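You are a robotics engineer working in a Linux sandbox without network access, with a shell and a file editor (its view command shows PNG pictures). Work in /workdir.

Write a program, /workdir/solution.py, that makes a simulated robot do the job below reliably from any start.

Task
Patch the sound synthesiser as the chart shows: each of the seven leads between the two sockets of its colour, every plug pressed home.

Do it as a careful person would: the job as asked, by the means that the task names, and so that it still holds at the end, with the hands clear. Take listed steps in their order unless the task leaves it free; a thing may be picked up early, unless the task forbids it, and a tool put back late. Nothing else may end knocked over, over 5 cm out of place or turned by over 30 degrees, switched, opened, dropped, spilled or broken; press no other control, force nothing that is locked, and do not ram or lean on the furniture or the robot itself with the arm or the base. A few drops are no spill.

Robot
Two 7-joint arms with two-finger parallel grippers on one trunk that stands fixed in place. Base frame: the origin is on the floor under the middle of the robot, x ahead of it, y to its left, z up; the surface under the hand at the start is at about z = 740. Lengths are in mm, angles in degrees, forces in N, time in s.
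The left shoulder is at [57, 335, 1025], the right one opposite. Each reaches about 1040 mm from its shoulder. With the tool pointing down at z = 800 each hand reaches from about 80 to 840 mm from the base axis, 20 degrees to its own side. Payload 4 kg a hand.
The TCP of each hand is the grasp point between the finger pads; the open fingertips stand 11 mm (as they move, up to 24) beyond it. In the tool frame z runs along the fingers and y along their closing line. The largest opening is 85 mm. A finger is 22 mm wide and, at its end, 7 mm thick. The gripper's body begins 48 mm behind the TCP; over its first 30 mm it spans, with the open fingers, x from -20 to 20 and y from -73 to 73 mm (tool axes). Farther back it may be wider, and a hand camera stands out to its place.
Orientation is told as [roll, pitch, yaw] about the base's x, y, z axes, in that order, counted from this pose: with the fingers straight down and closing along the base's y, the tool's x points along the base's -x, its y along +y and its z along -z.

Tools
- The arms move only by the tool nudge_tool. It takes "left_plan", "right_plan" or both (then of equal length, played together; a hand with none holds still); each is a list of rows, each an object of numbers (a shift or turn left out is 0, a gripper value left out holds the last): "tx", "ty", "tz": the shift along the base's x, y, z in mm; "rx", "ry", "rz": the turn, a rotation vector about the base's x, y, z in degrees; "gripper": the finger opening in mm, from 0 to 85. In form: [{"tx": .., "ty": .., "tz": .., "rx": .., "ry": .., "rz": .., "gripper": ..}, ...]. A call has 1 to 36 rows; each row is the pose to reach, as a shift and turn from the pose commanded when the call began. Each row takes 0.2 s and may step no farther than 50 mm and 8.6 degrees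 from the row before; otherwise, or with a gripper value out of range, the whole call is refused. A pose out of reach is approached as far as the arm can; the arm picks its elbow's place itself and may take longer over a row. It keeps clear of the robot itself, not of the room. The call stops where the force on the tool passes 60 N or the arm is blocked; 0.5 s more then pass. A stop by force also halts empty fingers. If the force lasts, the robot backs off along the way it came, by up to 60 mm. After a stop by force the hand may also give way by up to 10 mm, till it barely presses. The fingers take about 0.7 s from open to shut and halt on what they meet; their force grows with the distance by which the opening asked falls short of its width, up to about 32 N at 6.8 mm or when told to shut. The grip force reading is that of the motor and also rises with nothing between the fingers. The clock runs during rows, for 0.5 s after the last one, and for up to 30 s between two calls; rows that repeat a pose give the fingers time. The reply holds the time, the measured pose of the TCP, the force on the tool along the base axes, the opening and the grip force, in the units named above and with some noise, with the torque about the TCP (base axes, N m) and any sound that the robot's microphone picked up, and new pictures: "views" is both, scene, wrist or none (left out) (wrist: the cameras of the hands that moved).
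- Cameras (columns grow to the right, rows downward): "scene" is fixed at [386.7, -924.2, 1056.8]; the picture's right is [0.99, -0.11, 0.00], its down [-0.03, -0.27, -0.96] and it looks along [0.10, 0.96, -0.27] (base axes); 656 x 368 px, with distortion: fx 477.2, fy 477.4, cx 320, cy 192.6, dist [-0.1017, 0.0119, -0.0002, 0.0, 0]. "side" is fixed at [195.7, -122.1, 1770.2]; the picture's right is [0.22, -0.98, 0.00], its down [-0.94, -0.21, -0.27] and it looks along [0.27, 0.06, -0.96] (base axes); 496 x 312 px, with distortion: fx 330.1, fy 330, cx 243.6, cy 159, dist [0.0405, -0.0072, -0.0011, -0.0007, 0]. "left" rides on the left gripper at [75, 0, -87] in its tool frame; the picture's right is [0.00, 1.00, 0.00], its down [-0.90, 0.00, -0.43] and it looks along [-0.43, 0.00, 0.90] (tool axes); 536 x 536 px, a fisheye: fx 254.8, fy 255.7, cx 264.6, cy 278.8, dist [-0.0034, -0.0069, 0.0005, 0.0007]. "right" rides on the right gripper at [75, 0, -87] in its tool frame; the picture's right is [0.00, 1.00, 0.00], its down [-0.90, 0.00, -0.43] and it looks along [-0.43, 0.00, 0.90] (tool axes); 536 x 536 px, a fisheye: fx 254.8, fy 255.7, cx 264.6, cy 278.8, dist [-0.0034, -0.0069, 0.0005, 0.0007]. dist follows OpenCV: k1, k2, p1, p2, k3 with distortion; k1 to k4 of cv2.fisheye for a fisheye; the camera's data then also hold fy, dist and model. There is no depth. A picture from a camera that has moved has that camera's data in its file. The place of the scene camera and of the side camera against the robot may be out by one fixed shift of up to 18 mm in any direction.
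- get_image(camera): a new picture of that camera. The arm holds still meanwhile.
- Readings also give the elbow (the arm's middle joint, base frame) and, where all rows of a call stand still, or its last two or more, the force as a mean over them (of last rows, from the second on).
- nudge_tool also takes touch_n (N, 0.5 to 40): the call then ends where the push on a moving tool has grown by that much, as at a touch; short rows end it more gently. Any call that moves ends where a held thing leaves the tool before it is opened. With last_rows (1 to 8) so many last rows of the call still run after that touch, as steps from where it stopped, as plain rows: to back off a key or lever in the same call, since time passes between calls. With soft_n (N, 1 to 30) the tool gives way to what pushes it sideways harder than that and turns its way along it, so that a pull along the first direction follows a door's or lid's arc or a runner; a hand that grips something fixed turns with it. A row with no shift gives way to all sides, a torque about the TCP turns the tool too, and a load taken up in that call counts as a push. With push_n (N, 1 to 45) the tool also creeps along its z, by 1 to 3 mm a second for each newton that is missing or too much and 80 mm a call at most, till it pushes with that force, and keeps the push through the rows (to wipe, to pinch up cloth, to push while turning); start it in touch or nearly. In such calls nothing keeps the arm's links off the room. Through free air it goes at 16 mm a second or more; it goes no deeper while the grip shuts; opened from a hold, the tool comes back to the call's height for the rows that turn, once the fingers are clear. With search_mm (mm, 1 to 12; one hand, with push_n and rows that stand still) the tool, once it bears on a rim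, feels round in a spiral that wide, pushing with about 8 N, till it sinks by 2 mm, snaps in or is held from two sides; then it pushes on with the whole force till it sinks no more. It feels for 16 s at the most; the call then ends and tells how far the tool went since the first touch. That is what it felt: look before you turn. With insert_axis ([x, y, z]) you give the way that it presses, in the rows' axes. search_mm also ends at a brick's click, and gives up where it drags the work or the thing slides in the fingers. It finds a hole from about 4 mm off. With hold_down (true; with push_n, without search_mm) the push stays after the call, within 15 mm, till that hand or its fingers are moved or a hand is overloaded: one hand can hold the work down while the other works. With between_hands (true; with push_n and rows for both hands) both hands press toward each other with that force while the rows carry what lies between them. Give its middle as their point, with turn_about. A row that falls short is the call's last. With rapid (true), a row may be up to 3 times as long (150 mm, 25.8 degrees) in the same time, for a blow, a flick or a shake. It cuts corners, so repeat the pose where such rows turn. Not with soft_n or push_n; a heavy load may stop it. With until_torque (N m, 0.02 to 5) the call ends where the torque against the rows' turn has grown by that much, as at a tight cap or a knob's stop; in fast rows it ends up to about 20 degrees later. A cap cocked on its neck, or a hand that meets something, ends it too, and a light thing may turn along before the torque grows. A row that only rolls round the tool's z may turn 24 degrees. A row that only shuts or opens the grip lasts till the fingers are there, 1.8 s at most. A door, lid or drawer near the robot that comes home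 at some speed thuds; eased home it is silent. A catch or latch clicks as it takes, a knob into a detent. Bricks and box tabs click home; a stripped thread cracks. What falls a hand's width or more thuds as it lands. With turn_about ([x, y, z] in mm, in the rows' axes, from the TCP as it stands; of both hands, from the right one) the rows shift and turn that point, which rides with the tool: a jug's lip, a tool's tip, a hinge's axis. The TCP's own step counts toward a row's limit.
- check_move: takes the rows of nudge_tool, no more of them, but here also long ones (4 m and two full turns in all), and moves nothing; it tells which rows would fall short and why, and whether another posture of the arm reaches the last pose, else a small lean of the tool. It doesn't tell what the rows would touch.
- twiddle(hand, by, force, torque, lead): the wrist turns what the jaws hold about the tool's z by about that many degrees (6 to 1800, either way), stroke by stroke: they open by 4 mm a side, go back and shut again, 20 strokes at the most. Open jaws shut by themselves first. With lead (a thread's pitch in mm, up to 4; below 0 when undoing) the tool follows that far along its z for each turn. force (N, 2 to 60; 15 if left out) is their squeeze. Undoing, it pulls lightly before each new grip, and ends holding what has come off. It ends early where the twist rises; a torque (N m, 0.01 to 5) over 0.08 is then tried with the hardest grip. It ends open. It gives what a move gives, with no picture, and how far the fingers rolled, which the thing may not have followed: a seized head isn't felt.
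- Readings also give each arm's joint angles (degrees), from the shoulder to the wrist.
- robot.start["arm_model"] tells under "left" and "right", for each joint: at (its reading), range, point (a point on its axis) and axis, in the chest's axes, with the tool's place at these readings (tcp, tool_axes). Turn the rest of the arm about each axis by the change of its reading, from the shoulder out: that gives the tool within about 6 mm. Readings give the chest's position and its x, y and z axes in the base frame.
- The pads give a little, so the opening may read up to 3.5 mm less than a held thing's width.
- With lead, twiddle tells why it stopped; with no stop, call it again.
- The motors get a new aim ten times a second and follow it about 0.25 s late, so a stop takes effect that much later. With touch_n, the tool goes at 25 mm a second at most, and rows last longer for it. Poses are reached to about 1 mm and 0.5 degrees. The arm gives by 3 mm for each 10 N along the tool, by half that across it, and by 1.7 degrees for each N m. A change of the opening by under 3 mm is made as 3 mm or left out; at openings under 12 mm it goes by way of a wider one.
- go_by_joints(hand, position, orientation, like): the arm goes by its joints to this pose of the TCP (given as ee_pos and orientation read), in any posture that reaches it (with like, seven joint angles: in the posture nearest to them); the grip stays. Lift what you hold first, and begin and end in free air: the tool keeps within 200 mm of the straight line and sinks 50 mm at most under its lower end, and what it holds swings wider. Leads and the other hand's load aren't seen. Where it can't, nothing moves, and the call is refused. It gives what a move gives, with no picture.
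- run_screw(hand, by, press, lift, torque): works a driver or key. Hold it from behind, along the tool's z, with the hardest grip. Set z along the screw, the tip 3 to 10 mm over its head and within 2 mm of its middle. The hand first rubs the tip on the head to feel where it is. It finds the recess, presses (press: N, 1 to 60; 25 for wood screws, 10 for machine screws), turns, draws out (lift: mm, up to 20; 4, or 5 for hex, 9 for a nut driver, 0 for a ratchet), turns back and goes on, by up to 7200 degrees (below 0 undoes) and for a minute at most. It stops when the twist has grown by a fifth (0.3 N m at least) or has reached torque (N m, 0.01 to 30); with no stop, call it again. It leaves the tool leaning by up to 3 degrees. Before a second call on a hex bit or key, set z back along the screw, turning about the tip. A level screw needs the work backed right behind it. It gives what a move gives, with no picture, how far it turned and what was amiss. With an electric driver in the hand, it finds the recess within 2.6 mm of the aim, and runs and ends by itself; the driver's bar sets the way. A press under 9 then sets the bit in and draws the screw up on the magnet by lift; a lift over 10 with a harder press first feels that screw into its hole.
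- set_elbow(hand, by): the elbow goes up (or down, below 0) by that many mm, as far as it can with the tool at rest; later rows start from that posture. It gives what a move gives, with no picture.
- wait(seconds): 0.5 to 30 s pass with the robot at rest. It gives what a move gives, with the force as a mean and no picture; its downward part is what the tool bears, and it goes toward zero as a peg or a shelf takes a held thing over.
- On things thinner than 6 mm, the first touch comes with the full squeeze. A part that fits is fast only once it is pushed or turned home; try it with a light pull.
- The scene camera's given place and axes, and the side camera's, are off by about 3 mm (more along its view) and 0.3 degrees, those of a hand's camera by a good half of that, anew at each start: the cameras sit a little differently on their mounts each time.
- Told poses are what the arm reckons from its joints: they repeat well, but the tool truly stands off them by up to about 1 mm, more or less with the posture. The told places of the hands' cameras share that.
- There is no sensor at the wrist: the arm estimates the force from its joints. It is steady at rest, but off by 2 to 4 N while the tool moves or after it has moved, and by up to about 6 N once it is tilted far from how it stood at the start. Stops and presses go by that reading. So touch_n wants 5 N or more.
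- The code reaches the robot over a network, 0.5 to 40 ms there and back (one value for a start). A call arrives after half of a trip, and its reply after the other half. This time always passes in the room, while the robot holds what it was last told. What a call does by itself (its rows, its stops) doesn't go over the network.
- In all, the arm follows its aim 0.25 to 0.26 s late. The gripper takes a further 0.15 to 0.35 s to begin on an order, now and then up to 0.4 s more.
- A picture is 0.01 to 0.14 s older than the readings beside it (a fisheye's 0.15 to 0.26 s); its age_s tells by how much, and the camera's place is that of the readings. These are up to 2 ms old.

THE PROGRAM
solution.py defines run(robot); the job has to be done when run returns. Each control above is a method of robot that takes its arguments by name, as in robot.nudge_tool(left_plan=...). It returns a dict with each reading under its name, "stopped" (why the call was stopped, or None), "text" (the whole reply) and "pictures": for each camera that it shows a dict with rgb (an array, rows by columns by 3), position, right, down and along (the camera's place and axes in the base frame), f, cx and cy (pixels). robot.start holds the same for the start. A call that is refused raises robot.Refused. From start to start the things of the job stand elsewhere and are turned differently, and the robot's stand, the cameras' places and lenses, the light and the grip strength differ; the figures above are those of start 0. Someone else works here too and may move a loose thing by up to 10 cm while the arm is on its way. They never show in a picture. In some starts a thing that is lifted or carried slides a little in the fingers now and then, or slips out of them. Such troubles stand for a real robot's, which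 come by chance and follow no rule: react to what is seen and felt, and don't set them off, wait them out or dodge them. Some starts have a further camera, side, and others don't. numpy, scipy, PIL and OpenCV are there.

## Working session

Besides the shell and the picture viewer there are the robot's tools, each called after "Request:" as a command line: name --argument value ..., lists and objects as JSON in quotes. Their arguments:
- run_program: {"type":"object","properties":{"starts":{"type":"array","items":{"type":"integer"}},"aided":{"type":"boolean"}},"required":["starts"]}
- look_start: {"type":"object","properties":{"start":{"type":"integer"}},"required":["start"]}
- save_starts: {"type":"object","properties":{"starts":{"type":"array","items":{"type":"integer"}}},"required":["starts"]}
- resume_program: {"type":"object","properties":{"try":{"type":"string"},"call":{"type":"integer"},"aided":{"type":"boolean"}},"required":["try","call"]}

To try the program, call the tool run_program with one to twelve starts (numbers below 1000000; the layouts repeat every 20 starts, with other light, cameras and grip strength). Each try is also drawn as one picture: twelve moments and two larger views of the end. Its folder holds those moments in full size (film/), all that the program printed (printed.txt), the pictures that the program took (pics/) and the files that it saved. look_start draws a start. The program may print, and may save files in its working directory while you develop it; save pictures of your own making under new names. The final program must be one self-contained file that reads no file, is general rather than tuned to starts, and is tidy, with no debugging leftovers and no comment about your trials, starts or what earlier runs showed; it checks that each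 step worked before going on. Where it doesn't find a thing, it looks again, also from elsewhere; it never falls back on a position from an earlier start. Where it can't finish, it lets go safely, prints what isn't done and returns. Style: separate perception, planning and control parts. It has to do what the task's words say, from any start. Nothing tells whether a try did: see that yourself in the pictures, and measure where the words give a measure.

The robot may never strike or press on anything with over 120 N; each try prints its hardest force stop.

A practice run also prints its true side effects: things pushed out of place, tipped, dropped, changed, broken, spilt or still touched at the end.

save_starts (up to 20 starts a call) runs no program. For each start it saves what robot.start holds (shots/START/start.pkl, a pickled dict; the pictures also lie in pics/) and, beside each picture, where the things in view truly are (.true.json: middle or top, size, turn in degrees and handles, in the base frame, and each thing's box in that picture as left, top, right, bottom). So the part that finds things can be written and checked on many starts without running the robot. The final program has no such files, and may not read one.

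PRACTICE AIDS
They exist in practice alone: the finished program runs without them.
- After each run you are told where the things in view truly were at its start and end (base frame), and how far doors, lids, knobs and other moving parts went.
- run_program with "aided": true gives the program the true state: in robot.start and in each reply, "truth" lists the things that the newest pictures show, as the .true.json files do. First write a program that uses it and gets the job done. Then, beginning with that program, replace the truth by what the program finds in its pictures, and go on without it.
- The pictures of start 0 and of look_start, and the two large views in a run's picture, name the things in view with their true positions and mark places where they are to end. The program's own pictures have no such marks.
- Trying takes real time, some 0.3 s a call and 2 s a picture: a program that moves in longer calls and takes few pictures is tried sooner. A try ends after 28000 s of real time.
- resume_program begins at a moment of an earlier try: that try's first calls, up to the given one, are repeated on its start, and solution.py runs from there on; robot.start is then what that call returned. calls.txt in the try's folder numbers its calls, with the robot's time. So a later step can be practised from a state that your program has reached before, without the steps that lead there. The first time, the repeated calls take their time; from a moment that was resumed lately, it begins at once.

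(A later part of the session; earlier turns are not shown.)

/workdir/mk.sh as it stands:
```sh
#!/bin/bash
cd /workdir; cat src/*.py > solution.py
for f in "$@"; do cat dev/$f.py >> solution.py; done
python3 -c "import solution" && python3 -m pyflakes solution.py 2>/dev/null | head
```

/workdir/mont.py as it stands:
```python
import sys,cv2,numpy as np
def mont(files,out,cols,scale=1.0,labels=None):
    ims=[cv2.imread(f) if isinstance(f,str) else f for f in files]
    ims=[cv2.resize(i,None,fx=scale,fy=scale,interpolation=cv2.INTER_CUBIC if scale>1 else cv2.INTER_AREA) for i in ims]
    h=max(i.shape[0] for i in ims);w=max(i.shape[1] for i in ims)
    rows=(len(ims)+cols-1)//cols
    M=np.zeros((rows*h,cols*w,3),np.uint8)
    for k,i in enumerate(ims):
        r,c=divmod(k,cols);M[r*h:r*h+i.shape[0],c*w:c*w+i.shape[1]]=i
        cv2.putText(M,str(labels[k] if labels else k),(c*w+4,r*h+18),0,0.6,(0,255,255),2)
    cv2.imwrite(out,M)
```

```bash
cd /workdir; cat src/b_view.py src/c_panel.py src/d_colour.py
```

```text
# ======================================================================================
# Perception: cameras
# ======================================================================================

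FIELD_OF_VIEW = 58.0


class View:
    """A picture from a hand's fisheye camera, with the pose of the tool that carried it."""

    def __init__(self, picture, tool, opening, mount=CAMERA_IN_TOOL):
        self.rgb = np.asarray(picture["rgb"], np.float32)
        self.tool, self.opening = tool, opening
        self.position = tool.world(mount)
        u, _, vt = np.linalg.svd(np.array([picture["right"], picture["down"], picture["along"]], float))
        self.axes = u @ vt
        self.focal = np.array([picture["f"], picture.get("fy", picture["f"])], float)
        self.centre = np.array([picture["cx"], picture["cy"]], float)
        self.dist = np.asarray(picture.get("dist", np.zeros(4)), float)
        self.log = np.log(cv2.GaussianBlur(self.rgb, (0, 0), 0.6) + 6.0)
        self.light = self.log.mean(axis=2)
        self.maps = {}

    def _bend(self, angle):
        k, a = self.dist, angle * angle
        return 1 + a * (k[0] + a * (k[1] + a * (k[2] + a * k[3])))

    def project(self, points):
        q = (np.asarray(points, float) - self.position) @ self.axes.T
        radius = np.maximum(np.hypot(q[..., 0], q[..., 1]), 1e-9)
        angle = np.minimum(np.arctan2(radius, q[..., 2]), 1.5)
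        return q[..., :2] * (angle * self._bend(angle) / radius)[..., None] * self.focal + self.centre

    def ray(self, pixels):
        flat = (np.asarray(pixels, float) - self.centre) / self.focal
        bent = np.maximum(np.linalg.norm(flat, axis=-1), 1e-9)
        angle = bent
        for _ in range(5):
            angle = bent / self._bend(angle)
        q = np.concatenate([flat * (np.sin(angle) / bent)[..., None], np.cos(angle)[..., None]], axis=-1)
        return q @ self.axes

    def on_level(self, pixels, z):
        ray = self.ray(pixels)
        return self.position + ray * ((z - self.position[2]) / np.minimum(ray[..., 2], -1e-3))[..., None]

    def sample(self, image, points):
        return pick(image, self.project(points))

    def in_field(self, points):
        return unit(np.asarray(points, float) - self.position) @ self.axes[2] > np.cos(np.radians(FIELD_OF_VIEW))

    def behind_gripper(self, points):
        """Whether the line of sight to each point runs into the camera's own gripper."""
        eye = self.tool.local(self.position)
        way = self.tool.local(points) - eye
        half = self.opening / 2
        tip = finger_tip(self.opening)
        hidden = np.zeros(way.shape[:-1], bool)
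        for x in (19.0, 11.0, 0.0, -11.0):
            share = (x - eye[0]) / np.minimum(way[..., 0], -1e-6)
            y, z = np.abs(eye[1] + share * way[..., 1]), eye[2] + share * way[..., 2]
            pad = (z < tip + 1) & (y > half - 0.5) & (y < half + 10 + 0.12 * (tip - z)) & (x < 12)
            links = (z < tip - 34) & (y > np.interp(z, [-50, tip - 40], [3, half - 1])) \
                & (y < np.interp(z, [-70, tip - 34], [80, half + 30]))
            hidden |= (share < 1) & (pad | links | ((z < -44) & (y < 80)))
        return hidden

    def sees(self, points):
        return self.in_field(points) & ~self.behind_gripper(points)


def finger_tip(opening):
    """How far the fingertips stand beyond the TCP."""
    return float(np.interp(opening, [0, 12, 25, 40, 55, 70, 85], [24.0, 24.0, 23.5, 22.0, 19.6, 16.0, 11.0]))


def pick(image, pixels):
    """Bilinear samples of an image at pixel positions of any shape."""
    flat = np.asarray(pixels, np.float32).reshape(-1, 2)
    count, width = len(flat), 4096
    padded = np.zeros((-(-count // width) * width, 2), np.float32) if count > width else flat
    if count > width:
        padded[:count] = flat
    grid = padded.reshape(-1, min(width, len(padded)), 2)
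    values = cv2.remap(image, grid, None, cv2.INTER_LINEAR, borderMode=cv2.BORDER_REPLICATE)
    return values.reshape((-1,) + image.shape[2:])[:count].reshape(np.shape(pixels)[:-1] + image.shape[2:])


def level_grid(centre, half_x, half_y, step, z):
    """Points of a level rectangle; rows run along x and columns along y."""
    xs = centre[0] + np.arange(-half_x, half_x + step / 2, step)
    ys = centre[1] + np.arange(-half_y, half_y + step / 2, step)
    gx, gy = np.meshgrid(xs, ys, indexing="ij")
    return np.stack([gx, gy, np.full_like(gx, z)], axis=-1)


def climb(score, start, steps, rounds=4, shrink=0.5):
    """Maximise a score that takes many parameter rows at once, by a shrinking pattern search."""
    best, steps = np.array(start, float), np.array(steps, float)
    if len(best) <= 4:
        pattern = np.array(list(itertools.product((0, -1, 1), repeat=len(best))), float)
    else:
        every = np.array(list(itertools.product((0, -1, 1), repeat=len(best))), float)
        pattern = every[np.abs(every).sum(axis=1) <= 3]
    value = 0.0
    for _ in range(rounds):
        for _ in range(12):
            trials = best + pattern * steps
            values = score(trials)
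            winner = int(np.argmax(values))
            best, value = trials[winner], float(values[winner])
            if winner == 0:
                break
        steps = steps * shrink
    return best, value


PAD_OUTLINE = np.array([[9.0, 50.76, 1.0], [9.0, 50.76, 10.8], [9.0, 42.5, 10.8],
                        [-10.33, 42.5, 10.7], [-10.33, 42.5, -12.0]])


def camera_mount(views):
    """Where the camera truly sits on its gripper, from the outline of the wide open fingertips."""
    shares = np.linspace(0.2, 0.8, 7)[:, None]
    points, ahead = [], []
    for a, b in zip(PAD_OUTLINE[:-1], PAD_OUTLINE[1:]):
        points.append(a + shares * (b - a))
        ahead.append(points[-1] + unit(b - a))
    mirror = np.array([1.0, -1.0, 1.0])
    points, ahead = np.vstack(points), np.vstack(ahead)
    points, ahead = np.vstack([points, points * mirror]), np.vstack([ahead, ahead * mirror])
    outward = np.repeat([1.0, -1.0], len(points) // 2)[:, None]

    def contrast(offsets):
        total = np.zeros(len(offsets))
        for view in views:
            here = view.project(view.tool.world(points - offsets[:, None]))
            along = unit(view.project(view.tool.world(ahead - offsets[:, None])) - here)
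            normal = outward * np.stack([-along[..., 1], along[..., 0]], axis=-1)
            grey = view.rgb.mean(axis=2)
            outside, inside = pick(grey, here + 0.9 * normal), pick(grey, here - 0.9 * normal)
            level = pick(grey, here + 3.0 * normal) + 10.0
            total += np.clip((outside - inside) / np.maximum(level, outside + 10.0), -0.1, 0.6).mean(axis=1)
        return total / len(views) - 0.0002 * (offsets ** 2).sum(axis=1)

    coarse = np.array(list(itertools.product(*[np.arange(-span, span + 0.1, 0.8) for span in (4.8, 4.8, 8.0)])))
    offset, _ = climb(contrast, coarse[np.argmax(contrast(coarse))], [0.4] * 3)
    return views[0].tool.local(views[0].position) + offset


# ======================================================================================
# Perception: the panel
# ======================================================================================

PANEL_MATCH = 0.6


def _panel_marks():
    """Dark points of the panel's print, each with two light points beside it."""
    dark, beside = [], []
    for socket in SOCKETS:
        for degrees in range(0, 360, 30):
            way = heading(degrees)
            dark.append(socket_place(socket) + 4.7 * way)
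            beside.append([socket_place(socket) + 7.3 * way] * 2)
    for y in COLUMN_PITCH * np.arange(-2, 3):
        for x in np.arange(-52.0, 60.0, 6.0):
            dark.append([x, y, 0.0])
            beside.append([[x, y - 2.4, 0.0], [x, y + 2.4, 0.0]])
    return np.array(dark), np.array(beside)


PANEL_DARK, PANEL_BESIDE = _panel_marks()


def panel_pose(x, y, z, yaw):
    return Pose(np.array([x, y, z], float), turn(Z, yaw))


def _panel_template(step):
    """The panel's dark print as seen from above, with a margin."""
    grid = level_grid((0.0, 0.0), 66.0, 168.0, 0.5, 0.0)
    dark = np.zeros(grid.shape[:2], np.float32)
    for socket in SOCKETS:
        dark[np.linalg.norm(grid - socket_place(socket), axis=-1) < 6.0] = 1.0
    for y in COLUMN_PITCH * np.arange(-2, 3):
        dark[(np.abs(grid[..., 1] - y) < 1.0) & (grid[..., 0] > -60.0)] = 1.0
    for column in range(6):
        knob = socket_place((column, 1)) + 64.0 * X
        dark[np.linalg.norm(grid - knob, axis=-1) < 9.0] = 1.0
    dark[(np.abs(grid[..., 1]) > 161.0) | ((grid[..., 0] < -58.5) & (grid[..., 0] > -62.0))] = 1.0
    size = (int(168.0 / step) * 2 + 1, int(66.0 / step) * 2 + 1)
    return _band(-cv2.resize(dark, size, interpolation=cv2.INTER_AREA), step)


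def _band(image, step):
    return cv2.GaussianBlur(image, (0, 0), 2.2 / step) - cv2.GaussianBlur(image, (0, 0), 8.0 / step)


def search_panel(view, around, reach, yaws):
    """Likely poses of the panel within reach of a point, the best match first."""
    step = 2.0
    template = _panel_template(step)
    grid = level_grid((0.0, 0.0), reach + 66.0, reach + 168.0, step, 0.0)
    found = []
    for yaw in yaws:
        frame = panel_pose(around[0], around[1], TABLE_Z + PANEL_HEIGHT, yaw)
        points = frame.world(grid)
        seen = cv2.erode(view.sees(points).astype(np.uint8), np.ones((5, 5), np.uint8))
        image = np.clip(_band(view.sample(view.light, points), step), -0.3, 0.2) * seen
        match = cv2.matchTemplate(image, template, cv2.TM_CCORR)
        energy = cv2.matchTemplate(image ** 2, np.ones_like(template), cv2.TM_CCORR)
        match /= np.sqrt((energy + 0.001 * template.size) * (template ** 2).sum())
        i, j = np.unravel_index(np.argmax(match), match.shape)
        found.append((float(match[i, j]), Pose(frame.world([i * step - reach, j * step - reach, 0.0]), frame.R)))
    return [pose for _, pose in sorted(found, key=lambda item: -item[0])[:3]]


def _print_contrast(view, params, dark, beside):
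    """For rows of (x, y, z, yaw): how much darker each printed mark is than what lies beside it."""
    cos, sin = np.cos(np.radians(params[:, 3:])), np.sin(np.radians(params[:, 3:]))

    def light(marks):
        points = np.stack([params[:, :1] + cos * marks[:, 0] - sin * marks[:, 1],
                           params[:, 1:2] + sin * marks[:, 0] + cos * marks[:, 1],
                           params[:, 2:3] + marks[:, 2]], axis=-1)
        return view.sample(view.light, points)

    return np.tanh((0.5 * (light(beside[:, 0]) + light(beside[:, 1])) - light(dark)) / 0.7)


def fit_panel(view, guess, slack=3.0):
    """The panel's pose as this view has it, and how well its print matches (0 to 1)."""
    points = guess.world(PANEL_DARK)
    sight = points - view.position
    pixels_per_mm = view.focal[0] * np.abs(unit(sight)[:, 2]) / np.linalg.norm(sight, axis=1)
    usable = view.sees(points) & (pixels_per_mm > 0.3)
    if usable.sum() < 40:
        return guess, 0.0
    dark, beside = PANEL_DARK[usable], PANEL_BESIDE[usable]

    def score(params):
        return _print_contrast(view, params, dark, beside).mean(axis=1)

    start = np.r_[guess.p, bearing(guess.R[:, 0])]
    shifts = np.arange(-slack, slack + 0.1, 1.0)
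    trials = start + np.array(list(itertools.product(shifts, shifts, (-1.5, 0, 1.5), (-0.7, 0, 0.7))))
    best, _ = climb(score, trials[np.argmax(score(trials))], [0.8, 0.8, 0.6, 0.4], rounds=5, shrink=0.6)
    matched = _print_contrast(view, best[None], dark, beside)[0]
    return panel_pose(*best), float((matched > 0.12).mean())


def find_panel(view, around, reach, yaws):
    fits = [fit_panel(view, guess) for guess in search_panel(view, around, reach, yaws)]
    return max(fits, key=lambda fit: fit[1])



# ======================================================================================
# Perception: colours
# ======================================================================================

# Tints are (log red - log green, log blue - log green), counted from the table's wood.
WOOD_TINT = np.array([0.255, -0.335], np.float32)
TINTS = {"red": (0.70, 0.18), "yellow": (0.01, -0.72), "orange": (0.45, -0.36), "blue": (-0.47, 0.82),
         "purple": (0.14, 0.88), "green": (-0.76, -0.12), "white": (-0.18, 0.26)}
BACKGROUND_TINTS = [(0.0, 0.0), (0.08, -0.08)]


def tint_map(view):
    """Each pixel's tint, with the picture's colour cast taken out by way of the wood."""
    if "tint" not in view.maps:
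        tint = view.log[..., ::2] - view.log[..., 1:2]
        lit = tint[::3, ::3][view.light[::3, ::3] > np.log(45.0)]
        wood = WOOD_TINT
        for _ in range(6):
            near = lit[np.linalg.norm(lit - wood, axis=1) < 0.13]
            wood = near.mean(axis=0) if len(near) > 300 else wood
        view.maps["tint"] = tint - wood
    return view.maps["tint"]


def likeness(view, colour):
    """From 0 to 1 for each pixel: how much more it looks like this colour than like any other."""
    if colour not in view.maps:
        tint, own = tint_map(view), np.array(TINTS[colour], np.float32)
        rivals = np.array(BACKGROUND_TINTS + [t for name, t in TINTS.items() if name != colour], np.float32)
        ways = (own - rivals) / ((own - rivals) ** 2).sum(axis=1, keepdims=True)
        margin = (tint @ ways.T - (ways * (own + rivals) / 2).sum(axis=1)).min(axis=2)
        result = np.clip(0.5 + 1.5 * margin, 0.0, 1.0)
        if colour == "white":
            usual = np.percentile(view.light[100:-100:3, 100:-100:3], 70)
            result *= np.clip(1.0 + (view.light - usual + 0.45) / 0.35, 0.0, 1.0)
        view.maps[colour] = result.astype(np.float32)
    return view.maps[colour]


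def woodenness(view, points):
    """The share of the points in each set that show bare wood."""
    return (np.linalg.norm(view.sample(tint_map(view), points), axis=-1) < 0.17).mean(axis=-1)


# ======================================================================================
# Perception: the chart
# ======================================================================================

CHART_HALF_WIDTH, CHART_LENGTH, CHART_LEAN = 215.0, 300.0, 27.0
CHART_DOTS = np.array([[63.6 * (column - 2.5), 201.0 - 40.0 * row, 0.0] for column, row in SOCKETS])


def chart_pose(x, y, z, yaw, lean):
    """The chart's frame: from the middle of its lower edge, x to the right and y up its face."""
    up = np.sin(np.radians(lean)) * heading(yaw) + np.cos(np.radians(lean)) * Z
    right = heading(yaw - 90.0)
    return Pose(np.array([x, y, z], float), np.c_[right, up, np.cross(right, up)])


def find_chart(view, panel):
    """The pose of the chart behind the panel, from the grid of dots in its diagram."""
    paper = np.log(cv2.medianBlur(view.rgb.astype(np.uint8), 21) + np.float32(6.0))
    spots = cv2.erode(np.tanh(np.linalg.norm(view.log - paper, axis=2) / 0.6), np.ones((4, 4), np.uint8))
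    spots = cv2.GaussianBlur(spots, (0, 0), 1.6) - cv2.GaussianBlur(spots, (0, 0), 6.0)

    def score(params):
        return np.array([view.sample(spots, chart_pose(*row).world(CHART_DOTS)).mean() for row in params])

    feet = panel.world(level_grid((200.0, 0.0), 140.0, 240.0, 4.0, -PANEL_HEIGHT)).reshape(-1, 3)
    starts = []
    for yaw in bearing(panel.R[:, 0]) + np.arange(-45.0, 46.0, 3.0):
        dots = chart_pose(0.0, 0.0, 0.0, yaw, CHART_LEAN).world(CHART_DOTS)
        values = view.sample(spots, feet[:, None] + dots).mean(axis=1)
        starts.append((values.max(), np.r_[feet[np.argmax(values)], yaw, CHART_LEAN]))
    starts.sort(key=lambda start: -start[0])
    fits = [climb(score, start, [2.0, 2.0, 1.0, 1.0, 0.3], rounds=2) for _, start in starts[:3]]
    return chart_pose(*max(fits, key=lambda fit: fit[1])[0])


def read_chart(view, chart):
    """The two sockets that the chart gives each colour, or None if it doesn't read clearly."""
    dots = chart.world(CHART_DOTS)
    if not view.sees(dots).all():
        return None
    ring = np.array([heading(degrees) for degrees in range(0, 360, 30)])
    inside = chart.world(CHART_DOTS[:, None] + 3.0 * ring)
    tints = np.median(view.sample(tint_map(view), inside), axis=1)
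    lighter = np.median(view.sample(view.light, inside), axis=1) \
        - np.median(view.sample(view.light, chart.world(CHART_DOTS[:, None] + 15.0 * ring)), axis=1)
    names = [name for name in TINTS for _ in range(2)]
    costs = np.linalg.norm(tints[:, None] - np.array([TINTS[name] for name in names]), axis=2)
    costs[:, [name == "white" for name in names]] += 3.0 * np.maximum(0.05 - lighter, 0.0)[:, None]
    rows, columns = optimize.linear_sum_assignment(costs)
    if any(costs[row, column] > min(0.55, costs[row].min() + 0.05) for row, column in zip(rows, columns)):
        return None
    return {name: [SOCKETS[row] for row, column in zip(rows, columns) if names[column] == name] for name in TINTS}
```

```bash
cd /workdir; ./mk.sh; cp -r src src_028; wc -l solution.py; grep -n -i -E "debug|start [0-9]|trial|truth|pickle|open\(" solution.py | head
```

```text
1996 solution.py
239:            trials = best + pattern * steps
240:            values = score(trials)
242:            best, value = trials[winner], float(values[winner])
378:    trials = start + np.array(list(itertools.product(shifts, shifts, (-1.5, 0, 1.5), (-0.7, 0, 0.7))))
379:    best, _ = climb(score, trials[np.argmax(score(trials))], [0.8, 0.8, 0.6, 0.4], rounds=5, shrink=0.6)
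502:    """Plugs at many trial places (one a row), with the directions in which a view has their edges."""
592:        trials = np.r_[grid[index][:2], 0.0] + nudges
593:        rough = outline_match(view, colour, *_lying(trials), blur=2.0)
595:        for half in (trials[:, 2] < 180, trials[:, 2] >= 180):
596:            start = trials[half][np.argmax(rough[half])]
```

Request:
run_program --starts '[40,47,50,52,54,55,56,57]'

```text
start 40: the program ran to its end; ended at 670 s after 506 calls; force stops 0; side effects: none; picture: runs/028_start40/film.png
truly, at the start (base frame, mm): red patch lead middle [713.0, 308.0, 742.0]; red plug middle [663.0, 217.0, 746.0], turned 163.0 degrees; red plug middle [703.0, 205.0, 746.0], turned -17.0 degrees; yellow patch lead middle [485.0, -284.0, 742.0]; yellow plug middle [406.0, -216.0, 746.0], turned -142.0 degrees; yellow plug middle [439.0, -191.0, 746.0], turned -142.0 degrees; green patch lead middle [504.0, 291.0, 742.0]; green plug middle [437.0, 211.0, 746.0], turned -28.0 degrees; green plug middle [474.0, 191.0, 746.0], turned -29.0 degrees; blue patch lead middle [586.0, -404.0, 742.0]; blue plug middle [597.0, -300.0, 746.0], turned -18.0 degrees; blue plug middle [637.0, -313.0, 746.0], turned -18.0 degrees; orange patch lead middle [368.0, -31.0, 742.0]; orange plug middle [386.0, 72.0, 746.0], turned -22.0 degrees; orange plug middle [425.0, 56.0, 746.0], turned -22.0 degrees; purple patch lead middle [587.0, 324.0, 742.0]
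truly, at the end (base frame, mm): red patch lead middle [645.0, 34.0, 806.0]; red plug middle [597.0, 67.0, 795.0], turned -111.0 degrees; red plug middle [596.0, 13.0, 795.0], turned 99.0 degrees; yellow patch lead middle [630.0, 6.0, 820.0]; yellow plug middle [596.0, -41.0, 795.0], turned 113.0 degrees; yellow plug middle [562.0, 14.0, 795.0], turned -102.0 degrees; green patch lead middle [592.0, -62.0, 835.0]; green plug middle [528.0, 14.0, 795.0], turned -116.0 degrees; green plug middle [560.0, -148.0, 795.0], turned 108.0 degrees; blue patch lead middle [611.0, -11.0, 830.0]; blue plug middle [561.0, -94.0, 795.0], turned 117.0 degrees; blue plug middle [563.0, 67.0, 795.0], turned -109.0 degrees; orange patch lead middle [628.0, -41.0, 827.0]; orange plug middle [595.0, -95.0, 795.0], turned 117.0 degrees; orange plug middle [562.0, -40.0, 795.0], turned -110.0 degrees; purple patch lead middle [607.0, -95.0, 831.0]
All seven leads are patched.

start 47: the program ran to its end; ended at 625 s after 457 calls; force stops 0; side effects: none; picture: runs/028_start47/film.png
truly, at the start (base frame, mm): red patch lead middle [632.0, 403.0, 742.0]; red plug middle [579.0, 314.0, 746.0], turned 161.0 degrees; red plug middle [619.0, 300.0, 746.0], turned -19.0 degrees; yellow patch lead middle [402.0, -215.0, 743.0]; yellow plug middle [371.0, -115.0, 746.0], turned -178.0 degrees; yellow plug middle [413.0, -114.0, 746.0], turned 1.0 degrees; green patch lead middle [357.0, 371.0, 743.0]; green plug middle [363.0, 270.0, 746.0], turned 167.0 degrees; green plug middle [404.0, 274.0, 746.0], turned -163.0 degrees; blue patch lead middle [556.0, -329.0, 742.0]; blue plug middle [556.0, -225.0, 746.0], turned -12.0 degrees; blue plug middle [597.0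, -233.0, 746.0], turned -12.0 degrees; orange patch lead middle [370.0, -39.0, 742.0]; orange plug middle [331.0, 60.0, 746.0], turned -178.0 degrees; orange plug middle [372.0, 62.0, 746.0], turned 3.0 degrees; purple patch lead middle [363.0, 286.0, 742.0]
truly, at the end (base frame, mm): red patch lead middle [602.0, 151.0, 805.0]; red plug middle [550.0, 181.0, 795.0], turned -109.0 degrees; red plug middle [556.0, 127.0, 795.0], turned 98.0 degrees; yellow patch lead middle [586.0, 135.0, 828.0]; yellow plug middle [561.0, 74.0, 795.0], turned 118.0 degrees; yellow plug middle [522.0, 124.0, 795.0], turned -113.0 degrees; green patch lead middle [562.0, 50.0, 839.0]; green plug middle [488.0, 121.0, 795.0], turned -110.0 degrees; green plug middle [538.0, -37.0, 795.0], turned 100.0 degrees; blue patch lead middle [573.0, 104.0, 834.0]; blue plug middle [533.0, 17.0, 795.0], turned 115.0 degrees; blue plug middle [517.0, 178.0, 795.0], turned -109.0 degrees; orange patch lead middle [591.0, 83.0, 834.0]; orange plug middle [567.0, 20.0, 795.0], turned 119.0 degrees; orange plug middle [527.0, 70.0, 795.0], turned -79.0 degrees; purple patch lead middle [580.0, 19.0, 835.0]
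All seven leads are patched.

start 50: the program ran to its end; ended at 631 s after 473 calls; force stops 0; side effects: none; picture: runs/028_start50/film.png
truly, at the start (base frame, mm): red patch lead middle [561.0, 314.0, 742.0]; red plug middle [543.0, 212.0, 746.0], turned -179.0 degrees; red plug middle [585.0, 213.0, 746.0], turned 1.0 degrees; yellow patch lead middle [388.0, -408.0, 742.0]; yellow plug middle [413.0, -306.0, 746.0], turned 154.0 degrees; yellow plug middle [450.0, -325.0, 746.0], turned 154.0 degrees; green patch lead middle [370.0, 208.0, 742.0]; green plug middle [293.0, 138.0, 746.0], turned -37.0 degrees; green plug middle [327.0, 113.0, 746.0], turned -37.0 degrees; blue patch lead middle [545.0, -433.0, 742.0]; blue plug middle [512.0, -334.0, 746.0], turned 6.0 degrees; blue plug middle [554.0, -329.0, 746.0], turned 6.0 degrees; orange patch lead middle [321.0, -141.0, 742.0]; orange plug middle [291.0, -41.0, 746.0], turned -175.0 degrees; orange plug middle [333.0, -38.0, 746.0], turned -175.0 degrees; purple patch lead middle [411.0, 254.0, 744.0]
truly, at the end (base frame, mm): red patch lead middle [550.0, 41.0, 804.0]; red plug middle [503.0, 74.0, 795.0], turned -107.0 degrees; red plug middle [503.0, 20.0, 795.0], turned 105.0 degrees; yellow patch lead middle [532.0, 26.0, 826.0]; yellow plug middle [503.0, -34.0, 795.0], turned 115.0 degrees; yellow plug middle [469.0, 20.0, 795.0], turned -103.0 degrees; green patch lead middle [501.0, -56.0, 836.0]; green plug middle [435.0, 20.0, 795.0], turned -106.0 degrees; green plug middle [470.0, -142.0, 795.0], turned 91.0 degrees; blue patch lead middle [518.0, -3.0, 831.0]; blue plug middle [469.0, -88.0, 795.0], turned 113.0 degrees; blue plug middle [469.0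, 74.0, 795.0], turned -104.0 degrees; orange patch lead middle [533.0, -37.0, 816.0]; orange plug middle [503.0, -88.0, 795.0], turned 115.0 degrees; orange plug middle [469.0, -34.0, 795.0], turned -98.0 degrees; purple patch lead middle [516.0, -88.0, 828.0]
All seven leads are patched.

start 52: the program ran to its end; ended at 764 s after 570 calls; force stops 0; side effects: none; picture: runs/028_start52/film.png
truly, at the start (base frame, mm): red patch lead middle [462.0, 359.0, 742.0]; red plug middle [477.0, 256.0, 746.0], turned -160.0 degrees; red plug middle [516.0, 270.0, 746.0], turned 20.0 degrees; yellow patch lead middle [440.0, -350.0, 744.0]; yellow plug middle [389.0, -260.0, 746.0], turned 15.0 degrees; yellow plug middle [428.0, -245.0, 746.0], turned 8.0 degrees; green patch lead middle [252.0, 341.0, 743.0]; green plug middle [233.0, 238.0, 746.0], turned 49.0 degrees; green plug middle [275.0, 239.0, 746.0], turned 1.0 degrees; blue patch lead middle [472.0, -325.0, 742.0]; blue plug middle [486.0, -220.0, 746.0], turned 159.0 degrees; blue plug middle [525.0, -237.0, 746.0], turned -18.0 degrees; orange patch lead middle [216.0, -137.0, 742.0]; orange plug middle [256.0, -40.0, 746.0], turned -35.0 degrees; orange plug middle [291.0, -64.0, 746.0], turned -35.0 degrees; purple patch lead middle [213.0, 247.0, 742.0]
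truly, at the end (base frame, mm): red patch lead middle [506.0, 117.0, 807.0]; red plug middle [452.0, 144.0, 795.0], turned -91.0 degrees; red plug middle [459.0, 91.0, 795.0], turned 101.0 degrees; yellow patch lead middle [493.0, 89.0, 822.0]; yellow plug middle [465.0, 37.0, 795.0], turned 118.0 degrees; yellow plug middle [425.0, 87.0, 795.0], turned -103.0 degrees; green patch lead middle [467.0, 11.0, 837.0]; green plug middle [391.0, 82.0, 795.0], turned -75.0 degrees; green plug middle [444.0, -74.0, 795.0], turned 44.0 degrees; blue patch lead middle [476.0, 64.0, 829.0]; blue plug middle [438.0, -21.0, 795.0], turned 114.0 degrees; blue plug middle [418.0, 140.0, 795.0], turned -135.0 degrees; orange patch lead middle [498.0, 41.0, 829.0]; orange plug middle [471.0, -17.0, 795.0], turned 114.0 degrees; orange plug middle [431.0, 33.0, 795.0], turned -99.0 degrees; purple patch lead middle [486.0, -18.0, 833.0]
blue lead: the left fingers missed, and shut to 2.0 mm
green lead: the fingers came down on something
green lead: the fingers came down on something
All seven leads are patched.

start 54: the program ran to its end; ended at 703 s after 513 calls; force stops 0; side effects: none; picture: runs/028_start54/film.png
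truly, at the start (base frame, mm): red patch lead middle [710.0, 207.0, 742.0]; red plug middle [696.0, 103.0, 746.0], turned -176.0 degrees; red plug middle [738.0, 106.0, 746.0], turned 4.0 degrees; yellow patch lead middle [498.0, -451.0, 742.0]; yellow plug middle [467.0, -351.0, 746.0], turned -175.0 degrees; yellow plug middle [509.0, -347.0, 746.0], turned -175.0 degrees; green patch lead middle [445.0, 317.0, 744.0]; green plug middle [409.0, 218.0, 746.0], turned -8.0 degrees; green plug middle [451.0, 214.0, 746.0], turned 0.0 degrees; blue patch lead middle [626.0, -442.0, 742.0]; blue plug middle [622.0, -338.0, 746.0], turned -10.0 degrees; blue plug middle [663.0, -345.0, 746.0], turned -9.0 degrees; orange patch lead middle [413.0, -227.0, 742.0]; orange plug middle [346.0, -147.0, 746.0], turned -152.0 degrees; orange plug middle [383.0, -127.0, 746.0], turned -152.0 degrees; purple patch lead middle [480.0, 261.0, 742.0]
truly, at the end (base frame, mm): red patch lead middle [633.0, 3.0, 806.0]; red plug middle [587.0, 36.0, 795.0], turned -112.0 degrees; red plug middle [583.0, -18.0, 795.0], turned 110.0 degrees; yellow patch lead middle [616.0, -24.0, 823.0]; yellow plug middle [579.0, -71.0, 795.0], turned 119.0 degrees; yellow plug middle [549.0, -15.0, 795.0], turned -110.0 degrees; green patch lead middle [575.0, -91.0, 834.0]; green plug middle [516.0, -12.0, 795.0], turned -112.0 degrees; green plug middle [537.0, -177.0, 795.0], turned 107.0 degrees; blue patch lead middle [594.0, -45.0, 829.0]; blue plug middle [541.0, -123.0, 795.0], turned 117.0 degrees; blue plug middle [553.0, 39.0, 795.0], turned -151.0 degrees; orange patch lead middle [609.0, -76.0, 817.0]; orange plug middle [575.0, -125.0, 795.0], turned 112.0 degrees; orange plug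 middle [545.0, -69.0, 795.0], turned -99.0 degrees; purple patch lead middle [587.0, -124.0, 828.0]
blue lead: the pin didn't go into its socket
All seven leads are patched.

start 55: the program ran to its end; ended at 1206 s after 1067 calls; force stops 0; side effects: none; picture: runs/028_start55/film.png
truly, at the start (base frame, mm): red patch lead middle [572.0, 338.0, 744.0]; red plug middle [601.0, 237.0, 746.0], turned 30.0 degrees; red plug middle [642.0, 259.0, 746.0], turned 33.0 degrees; yellow patch lead middle [493.0, -375.0, 742.0]; yellow plug middle [518.0, -274.0, 746.0], turned 156.0 degrees; yellow plug middle [553.0, -291.0, 746.0], turned 154.0 degrees; green patch lead middle [473.0, 359.0, 742.0]; green plug middle [417.0, 272.0, 746.0], turned -21.0 degrees; green plug middle [456.0, 257.0, 746.0], turned -21.0 degrees; blue patch lead middle [665.0, -328.0, 742.0]; blue plug middle [665.0, -224.0, 746.0], turned -12.0 degrees; blue plug middle [706.0, -232.0, 746.0], turned -12.0 degrees; orange patch lead middle [433.0, -117.0, 742.0]; orange plug middle [391.0, -21.0, 746.0], turned -168.0 degrees; orange plug middle [432.0, -12.0, 746.0], turned -168.0 degrees; purple patch lead middle [577.0, 355.0, 743.0]
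truly, at the end (base frame, mm): red patch lead middle [636.0, 115.0, 820.0]; red plug middle [579.0, 154.0, 795.0], turned -97.0 degrees; red plug middle [581.0, 100.0, 795.0], turned -175.0 degrees; yellow patch lead middle [613.0, 104.0, 831.0]; yellow plug middle [582.0, 46.0, 795.0], turned 110.0 degrees; yellow plug middle [547.0, 99.0, 795.0], turned -101.0 degrees; green patch lead middle [580.0, 24.0, 839.0]; green plug middle [513.0, 98.0, 795.0], turned -109.0 degrees; green plug middle [551.0, -63.0, 795.0], turned 107.0 degrees; blue patch lead middle [596.0, 76.0, 838.0]; blue plug middle [549.0, -9.0, 795.0], turned 117.0 degrees; blue plug middle [545.0, 153.0, 795.0], turned -110.0 degrees; orange patch lead middle [615.0, 49.0, 835.0]; orange plug middle [583.0, -8.0, 795.0], turned 111.0 degrees; orange plug middle [548.0, 45.0, 795.0], turned -99.0 degrees; purple patch lead middle [575.0, -77.0, 793.0]
lies within reach
purple lead: no part of the lead lies within reach
purple lead: the lead isn't where it was
purple lead: no part of the lead lies within reach
purple lead: no part of the lead lies within reach
purple lead: the plug isn't where it was
purple lead: the plug isn't where it was
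purple lead: no part of the lead lies within reach
purple lead: no part of the lead lies within reach
purple lead: the plug isn't where it was
purple lead: no part of the lead lies within reach
purple lead: no part of the lead lies within reach
purple lead: the plug isn't where it was
purple lead: no part of the lead lies within reach
purple lead: no part of the lead lies within reach
purple lead: the plug isn't where it was
purple lead: no part of the lead lies within reach
purple lead: no part of the lead lies within reach
purple lead: the plug isn't where it was
purple lead: no part of the lead lies within reach
purple lead: no part of the lead lies within reach
purple lead: the plug isn't where it was
purple lead: the plug isn't where it was
purple lead: no part of the lead lies within reach
purple lead: no part of the lead lies within reach
purple lead: the plug isn't where it was
purple lead: no part of the lead lies within reach
purple lead: no part of the lead lies within reach
purple lead: the plug isn't where it was
purple lead: no part of the lead lies within reach
purple lead: no part of the lead lies within reach
purple lead: the plug isn't where it was
purple lead: no part of the lead lies within reach
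purple lead: no part of the lead lies within reach
purple lead: the plug isn't where it was
purple lead: no part of the lead lies within reach
purple lead: no part of the lead lies within reach
purple lead: the plug isn't where it was
purple lead: the plug isn't where it was
purple lead: no part of the lead lies within reach
purple lead: no part of the lead lies within reach
purple lead: the plug isn't where it was
purple lead: no part of the lead lies within reach
purple lead: no part of the lead lies within reach
purple lead: the plug isn't where it was
purple lead: no part of the lead lies within reach
purple lead: no part of the lead lies within reach
purple lead: the plug isn't where it was
purple lead: no part of the lead lies within reach
purple lead: no part of the lead lies within reach
purple lead: the plug isn't where it was
purple lead: no part of the lead lies within reach
purple lead: no part of the lead lies within reach
Not patched: purple

start 56: the program ran to its end; ended at 645 s after 474 calls; force stops 0; side effects: none; picture: runs/028_start56/film.png
truly, at the start (base frame, mm): red patch lead middle [627.0, 319.0, 742.0]; red plug middle [558.0, 241.0, 746.0], turned 150.0 degrees; red plug middle [594.0, 220.0, 746.0], turned -30.0 degrees; yellow patch lead middle [433.0, -382.0, 742.0]; yellow plug middle [435.0, -277.0, 746.0], turned 168.0 degrees; yellow plug middle [476.0, -288.0, 746.0], turned -14.0 degrees; green patch lead middle [368.0, 227.0, 742.0]; green plug middle [361.0, 123.0, 746.0], turned 8.0 degrees; green plug middle [402.0, 129.0, 746.0], turned 7.0 degrees; blue patch lead middle [574.0, -438.0, 742.0]; blue plug middle [552.0, -336.0, 746.0], turned 0.0 degrees; blue plug middle [594.0, -336.0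, 746.0], turned 1.0 degrees; orange patch lead middle [390.0, -177.0, 742.0]; orange plug middle [349.0, -86.0, 746.0], turned -163.0 degrees; orange plug middle [389.0, -74.0, 746.0], turned 17.0 degrees; purple patch lead middle [435.0, 296.0, 742.0]
truly, at the end (base frame, mm): red patch lead middle [604.0, 50.0, 806.0]; red plug middle [556.0, 82.0, 795.0], turned -105.0 degrees; red plug middle [556.0, 28.0, 795.0], turned 102.0 degrees; yellow patch lead middle [589.0, 23.0, 821.0]; yellow plug middle [556.0, -26.0, 795.0], turned 115.0 degrees; yellow plug middle [522.0, 28.0, 795.0], turned -106.0 degrees; green patch lead middle [554.0, -48.0, 834.0]; green plug middle [488.0, 28.0, 795.0], turned -111.0 degrees; green plug middle [523.0, -134.0, 795.0], turned 102.0 degrees; blue patch lead middle [571.0, 5.0, 831.0]; blue plug middle [523.0, -80.0, 795.0], turned 117.0 degrees; blue plug middle [522.0, 82.0, 795.0], turned -105.0 degrees; orange patch lead middle [590.0, -30.0, 826.0]; orange plug middle [556.0, -80.0, 795.0], turned 124.0 degrees; orange plug middle [522.0, -26.0, 795.0], turned -118.0 degrees; purple patch lead middle [568.0, -79.0, 829.0]
All seven leads are patched.

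start 57: the program ran to its end; ended at 641 s after 457 calls; force stops 0; side effects: none; picture: runs/028_start57/film.png
truly, at the start (base frame, mm): red patch lead middle [720.0, 413.0, 742.0]; red plug middle [670.0, 321.0, 746.0], turned 163.0 degrees; red plug middle [710.0, 309.0, 746.0], turned -17.0 degrees; yellow patch lead middle [392.0, -180.0, 743.0]; yellow plug middle [407.0, -76.0, 746.0], turned -18.0 degrees; yellow plug middle [446.0, -92.0, 746.0], turned 161.0 degrees; green patch lead middle [501.0, 384.0, 743.0]; green plug middle [427.0, 311.0, 746.0], turned -32.0 degrees; green plug middle [461.0, 287.0, 746.0], turned -35.0 degrees; blue patch lead middle [588.0, -283.0, 742.0]; blue plug middle [610.0, -182.0, 746.0], turned -24.0 degrees; blue plug middle [649.0, -199.0, 746.0], turned -24.0 degrees; orange patch lead middle [381.0, 30.0, 742.0]; orange plug middle [420.0, 127.0, 746.0], turned 146.0 degrees; orange plug middle [455.0, 104.0, 746.0], turned -37.0 degrees; purple patch lead middle [512.0, 390.0, 745.0]
truly, at the end (base frame, mm): red patch lead middle [692.0, 172.0, 806.0]; red plug middle [641.0, 200.0, 795.0], turned -109.0 degrees; red plug middle [646.0, 146.0, 795.0], turned 99.0 degrees; yellow patch lead middle [680.0, 144.0, 822.0]; yellow plug middle [651.0, 92.0, 795.0], turned 112.0 degrees; yellow plug middle [612.0, 143.0, 795.0], turned -99.0 degrees; green patch lead middle [651.0, 69.0, 837.0]; green plug middle [578.0, 140.0, 795.0], turned -117.0 degrees; green plug middle [628.0, -18.0, 795.0], turned 104.0 degrees; blue patch lead middle [664.0, 123.0, 832.0]; blue plug middle [622.0, 35.0, 795.0], turned 112.0 degrees; blue plug middle [607.0, 197.0, 795.0], turned -106.0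 degrees; orange patch lead middle [685.0, 95.0, 829.0]; orange plug middle [656.0, 39.0, 795.0], turned 113.0 degrees; orange plug middle [617.0, 89.0, 795.0], turned -96.0 degrees; purple patch lead middle [670.0, 37.0, 833.0]
All seven leads are patched.
```

```bash
cd /workdir; head -12 runs/028_start55/printed.txt; ls runs/028_start55 ; head -3 runs/028_start55/calls.txt | cut -c1-200; grep -n -i -E "thud|pop" runs/028_start55/calls.txt | cut -c1-200 | head; cat sh.py; ls runs/028_start55/pics | head -5
```

```text
purple lead: the lead isn't where it was
purple lead: the lead isn't where it was
purple lead: no part of the lead lies within reach
purple lead: no part of the lead lies within reach
purple lead: the lead isn't where it was
purple lead: no part of the lead lies within reach
purple lead: no part of the lead lies within reach
purple lead: no part of the lead lies within reach
purple lead: no part of the lead lies within reach
purple lead: no part of the lead lies within reach
purple lead: the lead isn't where it was
purple lead: no part of the lead lies within reach
calls.txt
film
film.png
pics
printed.txt
solution.py
1 3.3 s nudge_tool
2 5.8 s go_by_joints
3 8.8 s nudge_tool
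import sys
exec(open('/workdir/dev/off.py').read())
calls=[]
for a in sys.argv[2:]:
    calls+=list(range(int(a.split('-')[0]),int(a.split('-')[-1])+1))
sheet(sys.argv[1],calls)
000_left.json
000_left.png
000_right.json
000_right.png
000_scene.json
```

View /workdir/runs/028_start55/film.png

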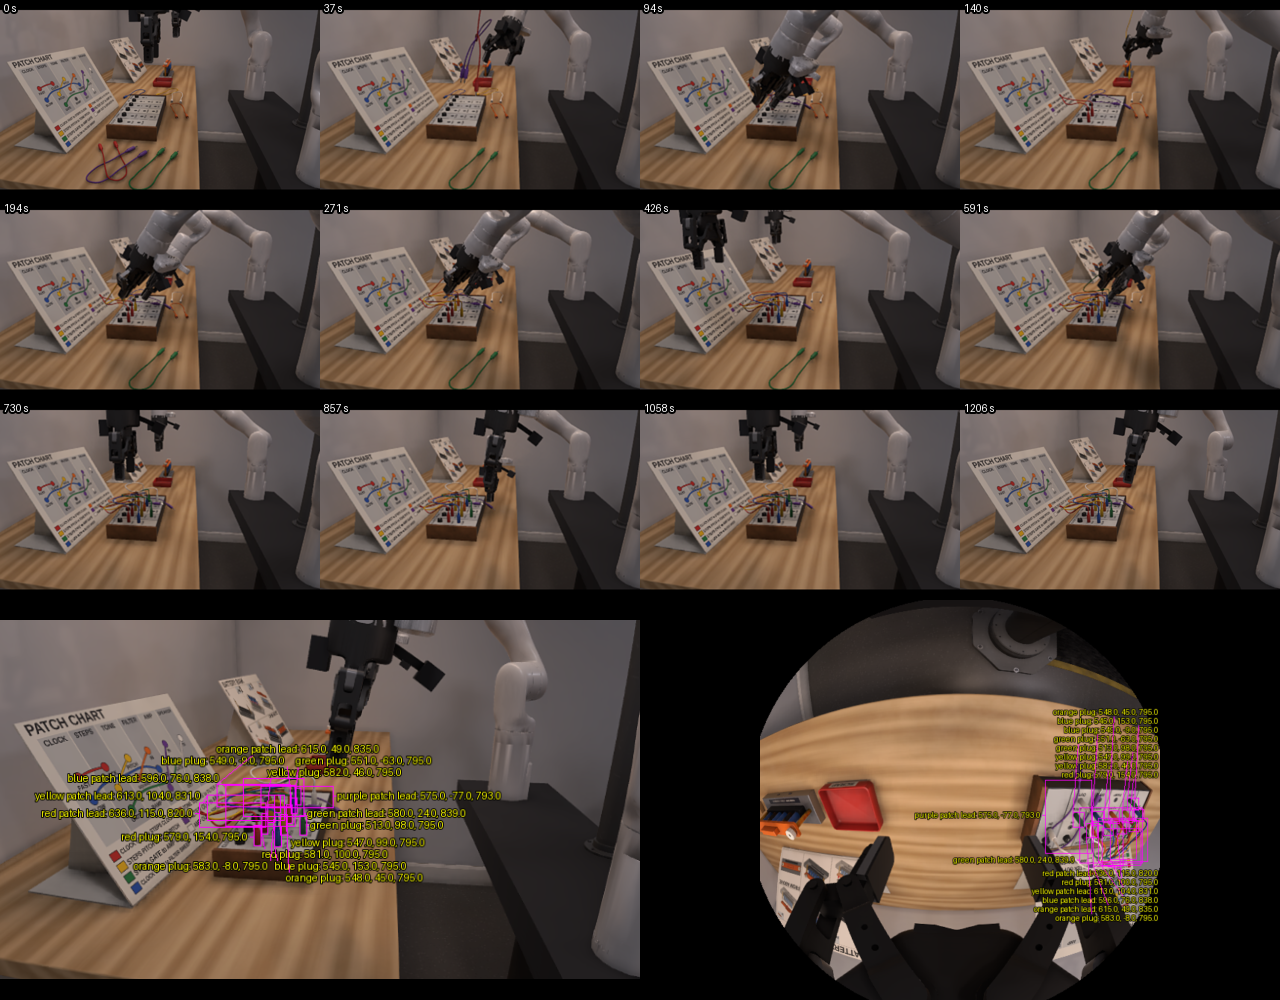

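```bash
cd /workdir; cat dev/off.py; ls runs/028_start55/pics/*.png | head -40 | xargs -n1 basename | tr '\n' ' '; head -60 runs/028_start55/calls.txt | awk '{printf "%s:%s:%s ",$1,$2,substr($4,1,3)}'; ls runs/028_start55/film
```

```text
import pickle,glob,json,time,sys,os
sys.path.insert(0,'/workdir')
from mont import mont
for _f in sorted(glob.glob('/workdir/src/*.py')): exec(compile(open(_f).read(),_f,'exec'))
np.set_printoptions(precision=2,suppress=True,linewidth=200)
def tpose(o,h): return Pose(np.array(o[h+'_ee_pos'],float),Rotation.from_euler('xyz',o[h+'_orientation'],degrees=True).as_matrix()@TOOL_DOWN)
def startview(i,h,mount=CAMERA_IN_TOOL):
    s=pickle.load(open(f'/workdir/shots/{i}/start.pkl','rb')); return View(s['pictures'][h],tpose(s,h),s[h+'_width'],mount)
def logviews(run):
    log=pickle.load(open(glob.glob(f'/workdir/runs/{run}*')[0]+'/log.pkl','rb')); last=None; out=[]
    for n,k,o in log:
        if 'left_ee_pos' in o: last=o
        for h,p in o.get('pictures',{}).items():
            if np.ndim(p['rgb'])<3: p['rgb']=cv2.imdecode(p['rgb'],1)
            if h in HANDS and last: out.append((h,p,tpose(last,h),last[h+'_width'],last))
    return out
def bgr(v,g=1): return np.ascontiguousarray(np.clip((v.rgb/255)**g*255,0,255).astype(np.uint8)[...,::-1])
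def dots(im,uv,s=1,col=(0,0,255),r=1):
    for u in np.reshape(uv,(-1,2)): cv2.circle(im,tuple(int(a) for a in np.round(((u+.5)*s-.5)*8)),r*8,col,-1,cv2.LINE_AA,3)
def runviews(run):
    d=glob.glob(f'/workdir/runs/{run}*')[0]; i=int(d.split('start')[-1])
    M={}; L=logviews(run)
    for h in HANDS:
        f=[x for x in L if x[0]==h and x[4].get('arm_model')]
        if f: M[h]=camera_mount([View(*f[0][1:4])]); continue
        if os.path.exists(f'/workdir/shots/{i}/start.pkl'): M[h]=camera_mount([startview(i,h)])
    return [(h,View(p,T,w,M[h]),o) for h,p,T,w,o in L]
def truths(i):
    T={}
    for f in glob.glob(f'/workdir/shots/{i}/pics/*.true.json'):
        for t in json.load(open(f))['things']:
            T.setdefault(t['name'],{})[tuple(t['centre'])]=t
    return {k:list(v.values()) for k,v in T.items()}
def zoom(v,pt,half=60,s=4,g=1):
    c=np.round(v.project(pt)).astype(int); im=cv2.copyMakeBorder(bgr(v,g),half,half,half,half,0)
    c=np.clip(c,0,535)
    return cv2.resize(im[c[1]:c[1]+2*half,c[0]:c[0]+2*half],None,fx=s,fy=s,interpolation=cv2.INTER_CUBIC),c-half
def load(run):
    """views by call number"""
    d=glob.glob(f'/workdir/runs/{run}*')[0] if '_' not in run else f'/workdir/runs/{run}'
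    log=pickle.load(open(d+'/log.pkl','rb')); st=log[0][2]; M={}
    dec=lambda p:{**p,'rgb':cv2.imdecode(p['rgb'],1) if np.ndim(p['rgb'])<3 else p['rgb']}
    for h in HANDS: M[h]=camera_mount([View(dec(st['pictures'][h]),tpose(st,h),st[h+'_width'])])
    def view(i):
        n,k,o=log[i]; h=k['camera']; last=[x[2] for x in log[:i] if 'left_ee_pos' in x[2]][-1]
        v=View(dec(o['pictures'][h]),tpose(last,h),last[h+'_width'],M[h]); v.hand=h; v.truth=o.get('truth'); return v
    return log,view
def sheet(run,calls,name='v/a.png',cols=3,scale=0.8,g=0.7):
    log,view=load(run); ims=[]
    for i in calls:
        if log[i][0]!='get_image': continue
        v=view(i); im=cv2.resize(bgr(v,g),None,fx=scale,fy=scale,interpolation=cv2.INTER_AREA); cv2.putText(im,f'{i} {v.hand[0]}',(4,18),0,.6,(0,255,255),1); ims.append(im)
    while len(ims)%cols: ims.append(0*ims[0])
    cv2.imwrite(name,np.vstack([np.hstack(ims[k:k+cols]) for k in range(0,len(ims),cols)]))
000_left.png 000_right.png 000_scene.png 000_side.png 005_left.png 008_left.png 009_right.png 012_left.png 014_left.png 026_right.png 028_right.png 031_right.png 033_right.png 036_right.png 038_right.png 041_right.png 043_right.png 045_right.png 047_right.png 050_right.png 052_right.png 055_right.png 062_left.png 064_left.png 066_left.png 068_left.png 072_left.png 075_right.png 085_right.png 088_left.png 097_left.png 1001_left.png 1002_right.png 1004_right.png 1006_right.png 1008_left.png 1009_right.png 100_right.png 1011_left.png 1012_right.png 1:3.3:nud 2:5.8:go_ 3:8.8:nud 4:8.8:get 5:12.5:nud 6:12.5:get 7:12.6:get 8:18.6:nud 9:18.7:get 10:20.9:nud 11:20.9:get 12:21.9:nud 13:23.4:nud 14:24.8:nud 15:28.1:nud 16:28.9:nud 17:31.3:go_ 18:37.1:nud 19:39.6:nud 20:39.7:get 21:40.7:wai 22:40.7:get 23:43.4:wai 24:43.4:get 25:44.4:wai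 26:44.5:get 27:50.5:nud 28:50.5:get 29:52.9:nud 30:52.9:get 31:57.2:nud 32:57.2:get 33:58.2:wai 34:58.3:get 35:61.0:wai 36:61.0:get 37:62.0:wai 38:62.1:get 39:64.0:nud 40:64.0:get 41:65.0:wai 42:65.1:get 43:67.4:nud 44:68.7:nud 45:68.8:get 46:73.8:nud 47:76.1:nud 48:77.4:nud 49:81.4:nud 50:81.5:get 51:82.5:wai 52:82.5:get 53:84.5:nud 54:84.5:get 55:85.5:wai 56:85.6:get 57:88.7:nud 58:90.0:nud 59:90.1:get 60:93.9:nud 00_0s.png
01_37s.png
02_94s.png
03_140s.png
04_194s.png
05_271s.png
06_426s.png
07_591s.png
08_730s.png
09_857s.png
10_1058s.png
11_1206s.png
```

```bash
cd /workdir; cat > ps.py <<'EOF'
# contact sheet from a plain run's pics: ps.py RUN n n-m ...
import sys,glob,cv2,numpy as np,os
d=f'runs/{sys.argv[1]}/pics'; N=[]
for a in sys.argv[2:]: N+=list(range(int(a.split('-')[0]),int(a.split('-')[-1])+1))
ims=[]
for n in N:
    for f in sorted(glob.glob(f'{d}/{n:03d}_left.png')+glob.glob(f'{d}/{n:03d}_right.png')):
        im=cv2.imread(f); im=(255*(im/255.)**0.7).astype(np.uint8); im=cv2.resize(im,None,fx=.8,fy=.8,interpolation=cv2.INTER_AREA)
        cv2.putText(im,os.path.basename(f)[:-4],(4,18),0,.6,(0,255,255),1); ims.append(im)
while len(ims)%3: ims.append(0*ims[0])
cv2.imwrite('v/a.png',np.vstack([np.hstack(ims[k:k+3]) for k in range(0,len(ims),3)]))
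EOF
python3 ps.py 028_start55 12 14 26 41 55 62 72 75 85; cat runs/028_start55/pics/012_left.json | head -c 900
```

```text
{"position": [612.7, 212.6, 982.6], "right": [-0.8743, -0.4853, -0.0017], "down": [-0.439, 0.7895, 0.4291], "along": [-0.207, 0.3759, -0.9033], "f": 254.8, "cx": 264.6, "cy": 278.8, "fy": 255.7, "dist": [-0.0034, -0.0069, 0.0005, 0.0007], "model": "fisheye", "age_s": 0.231}
```

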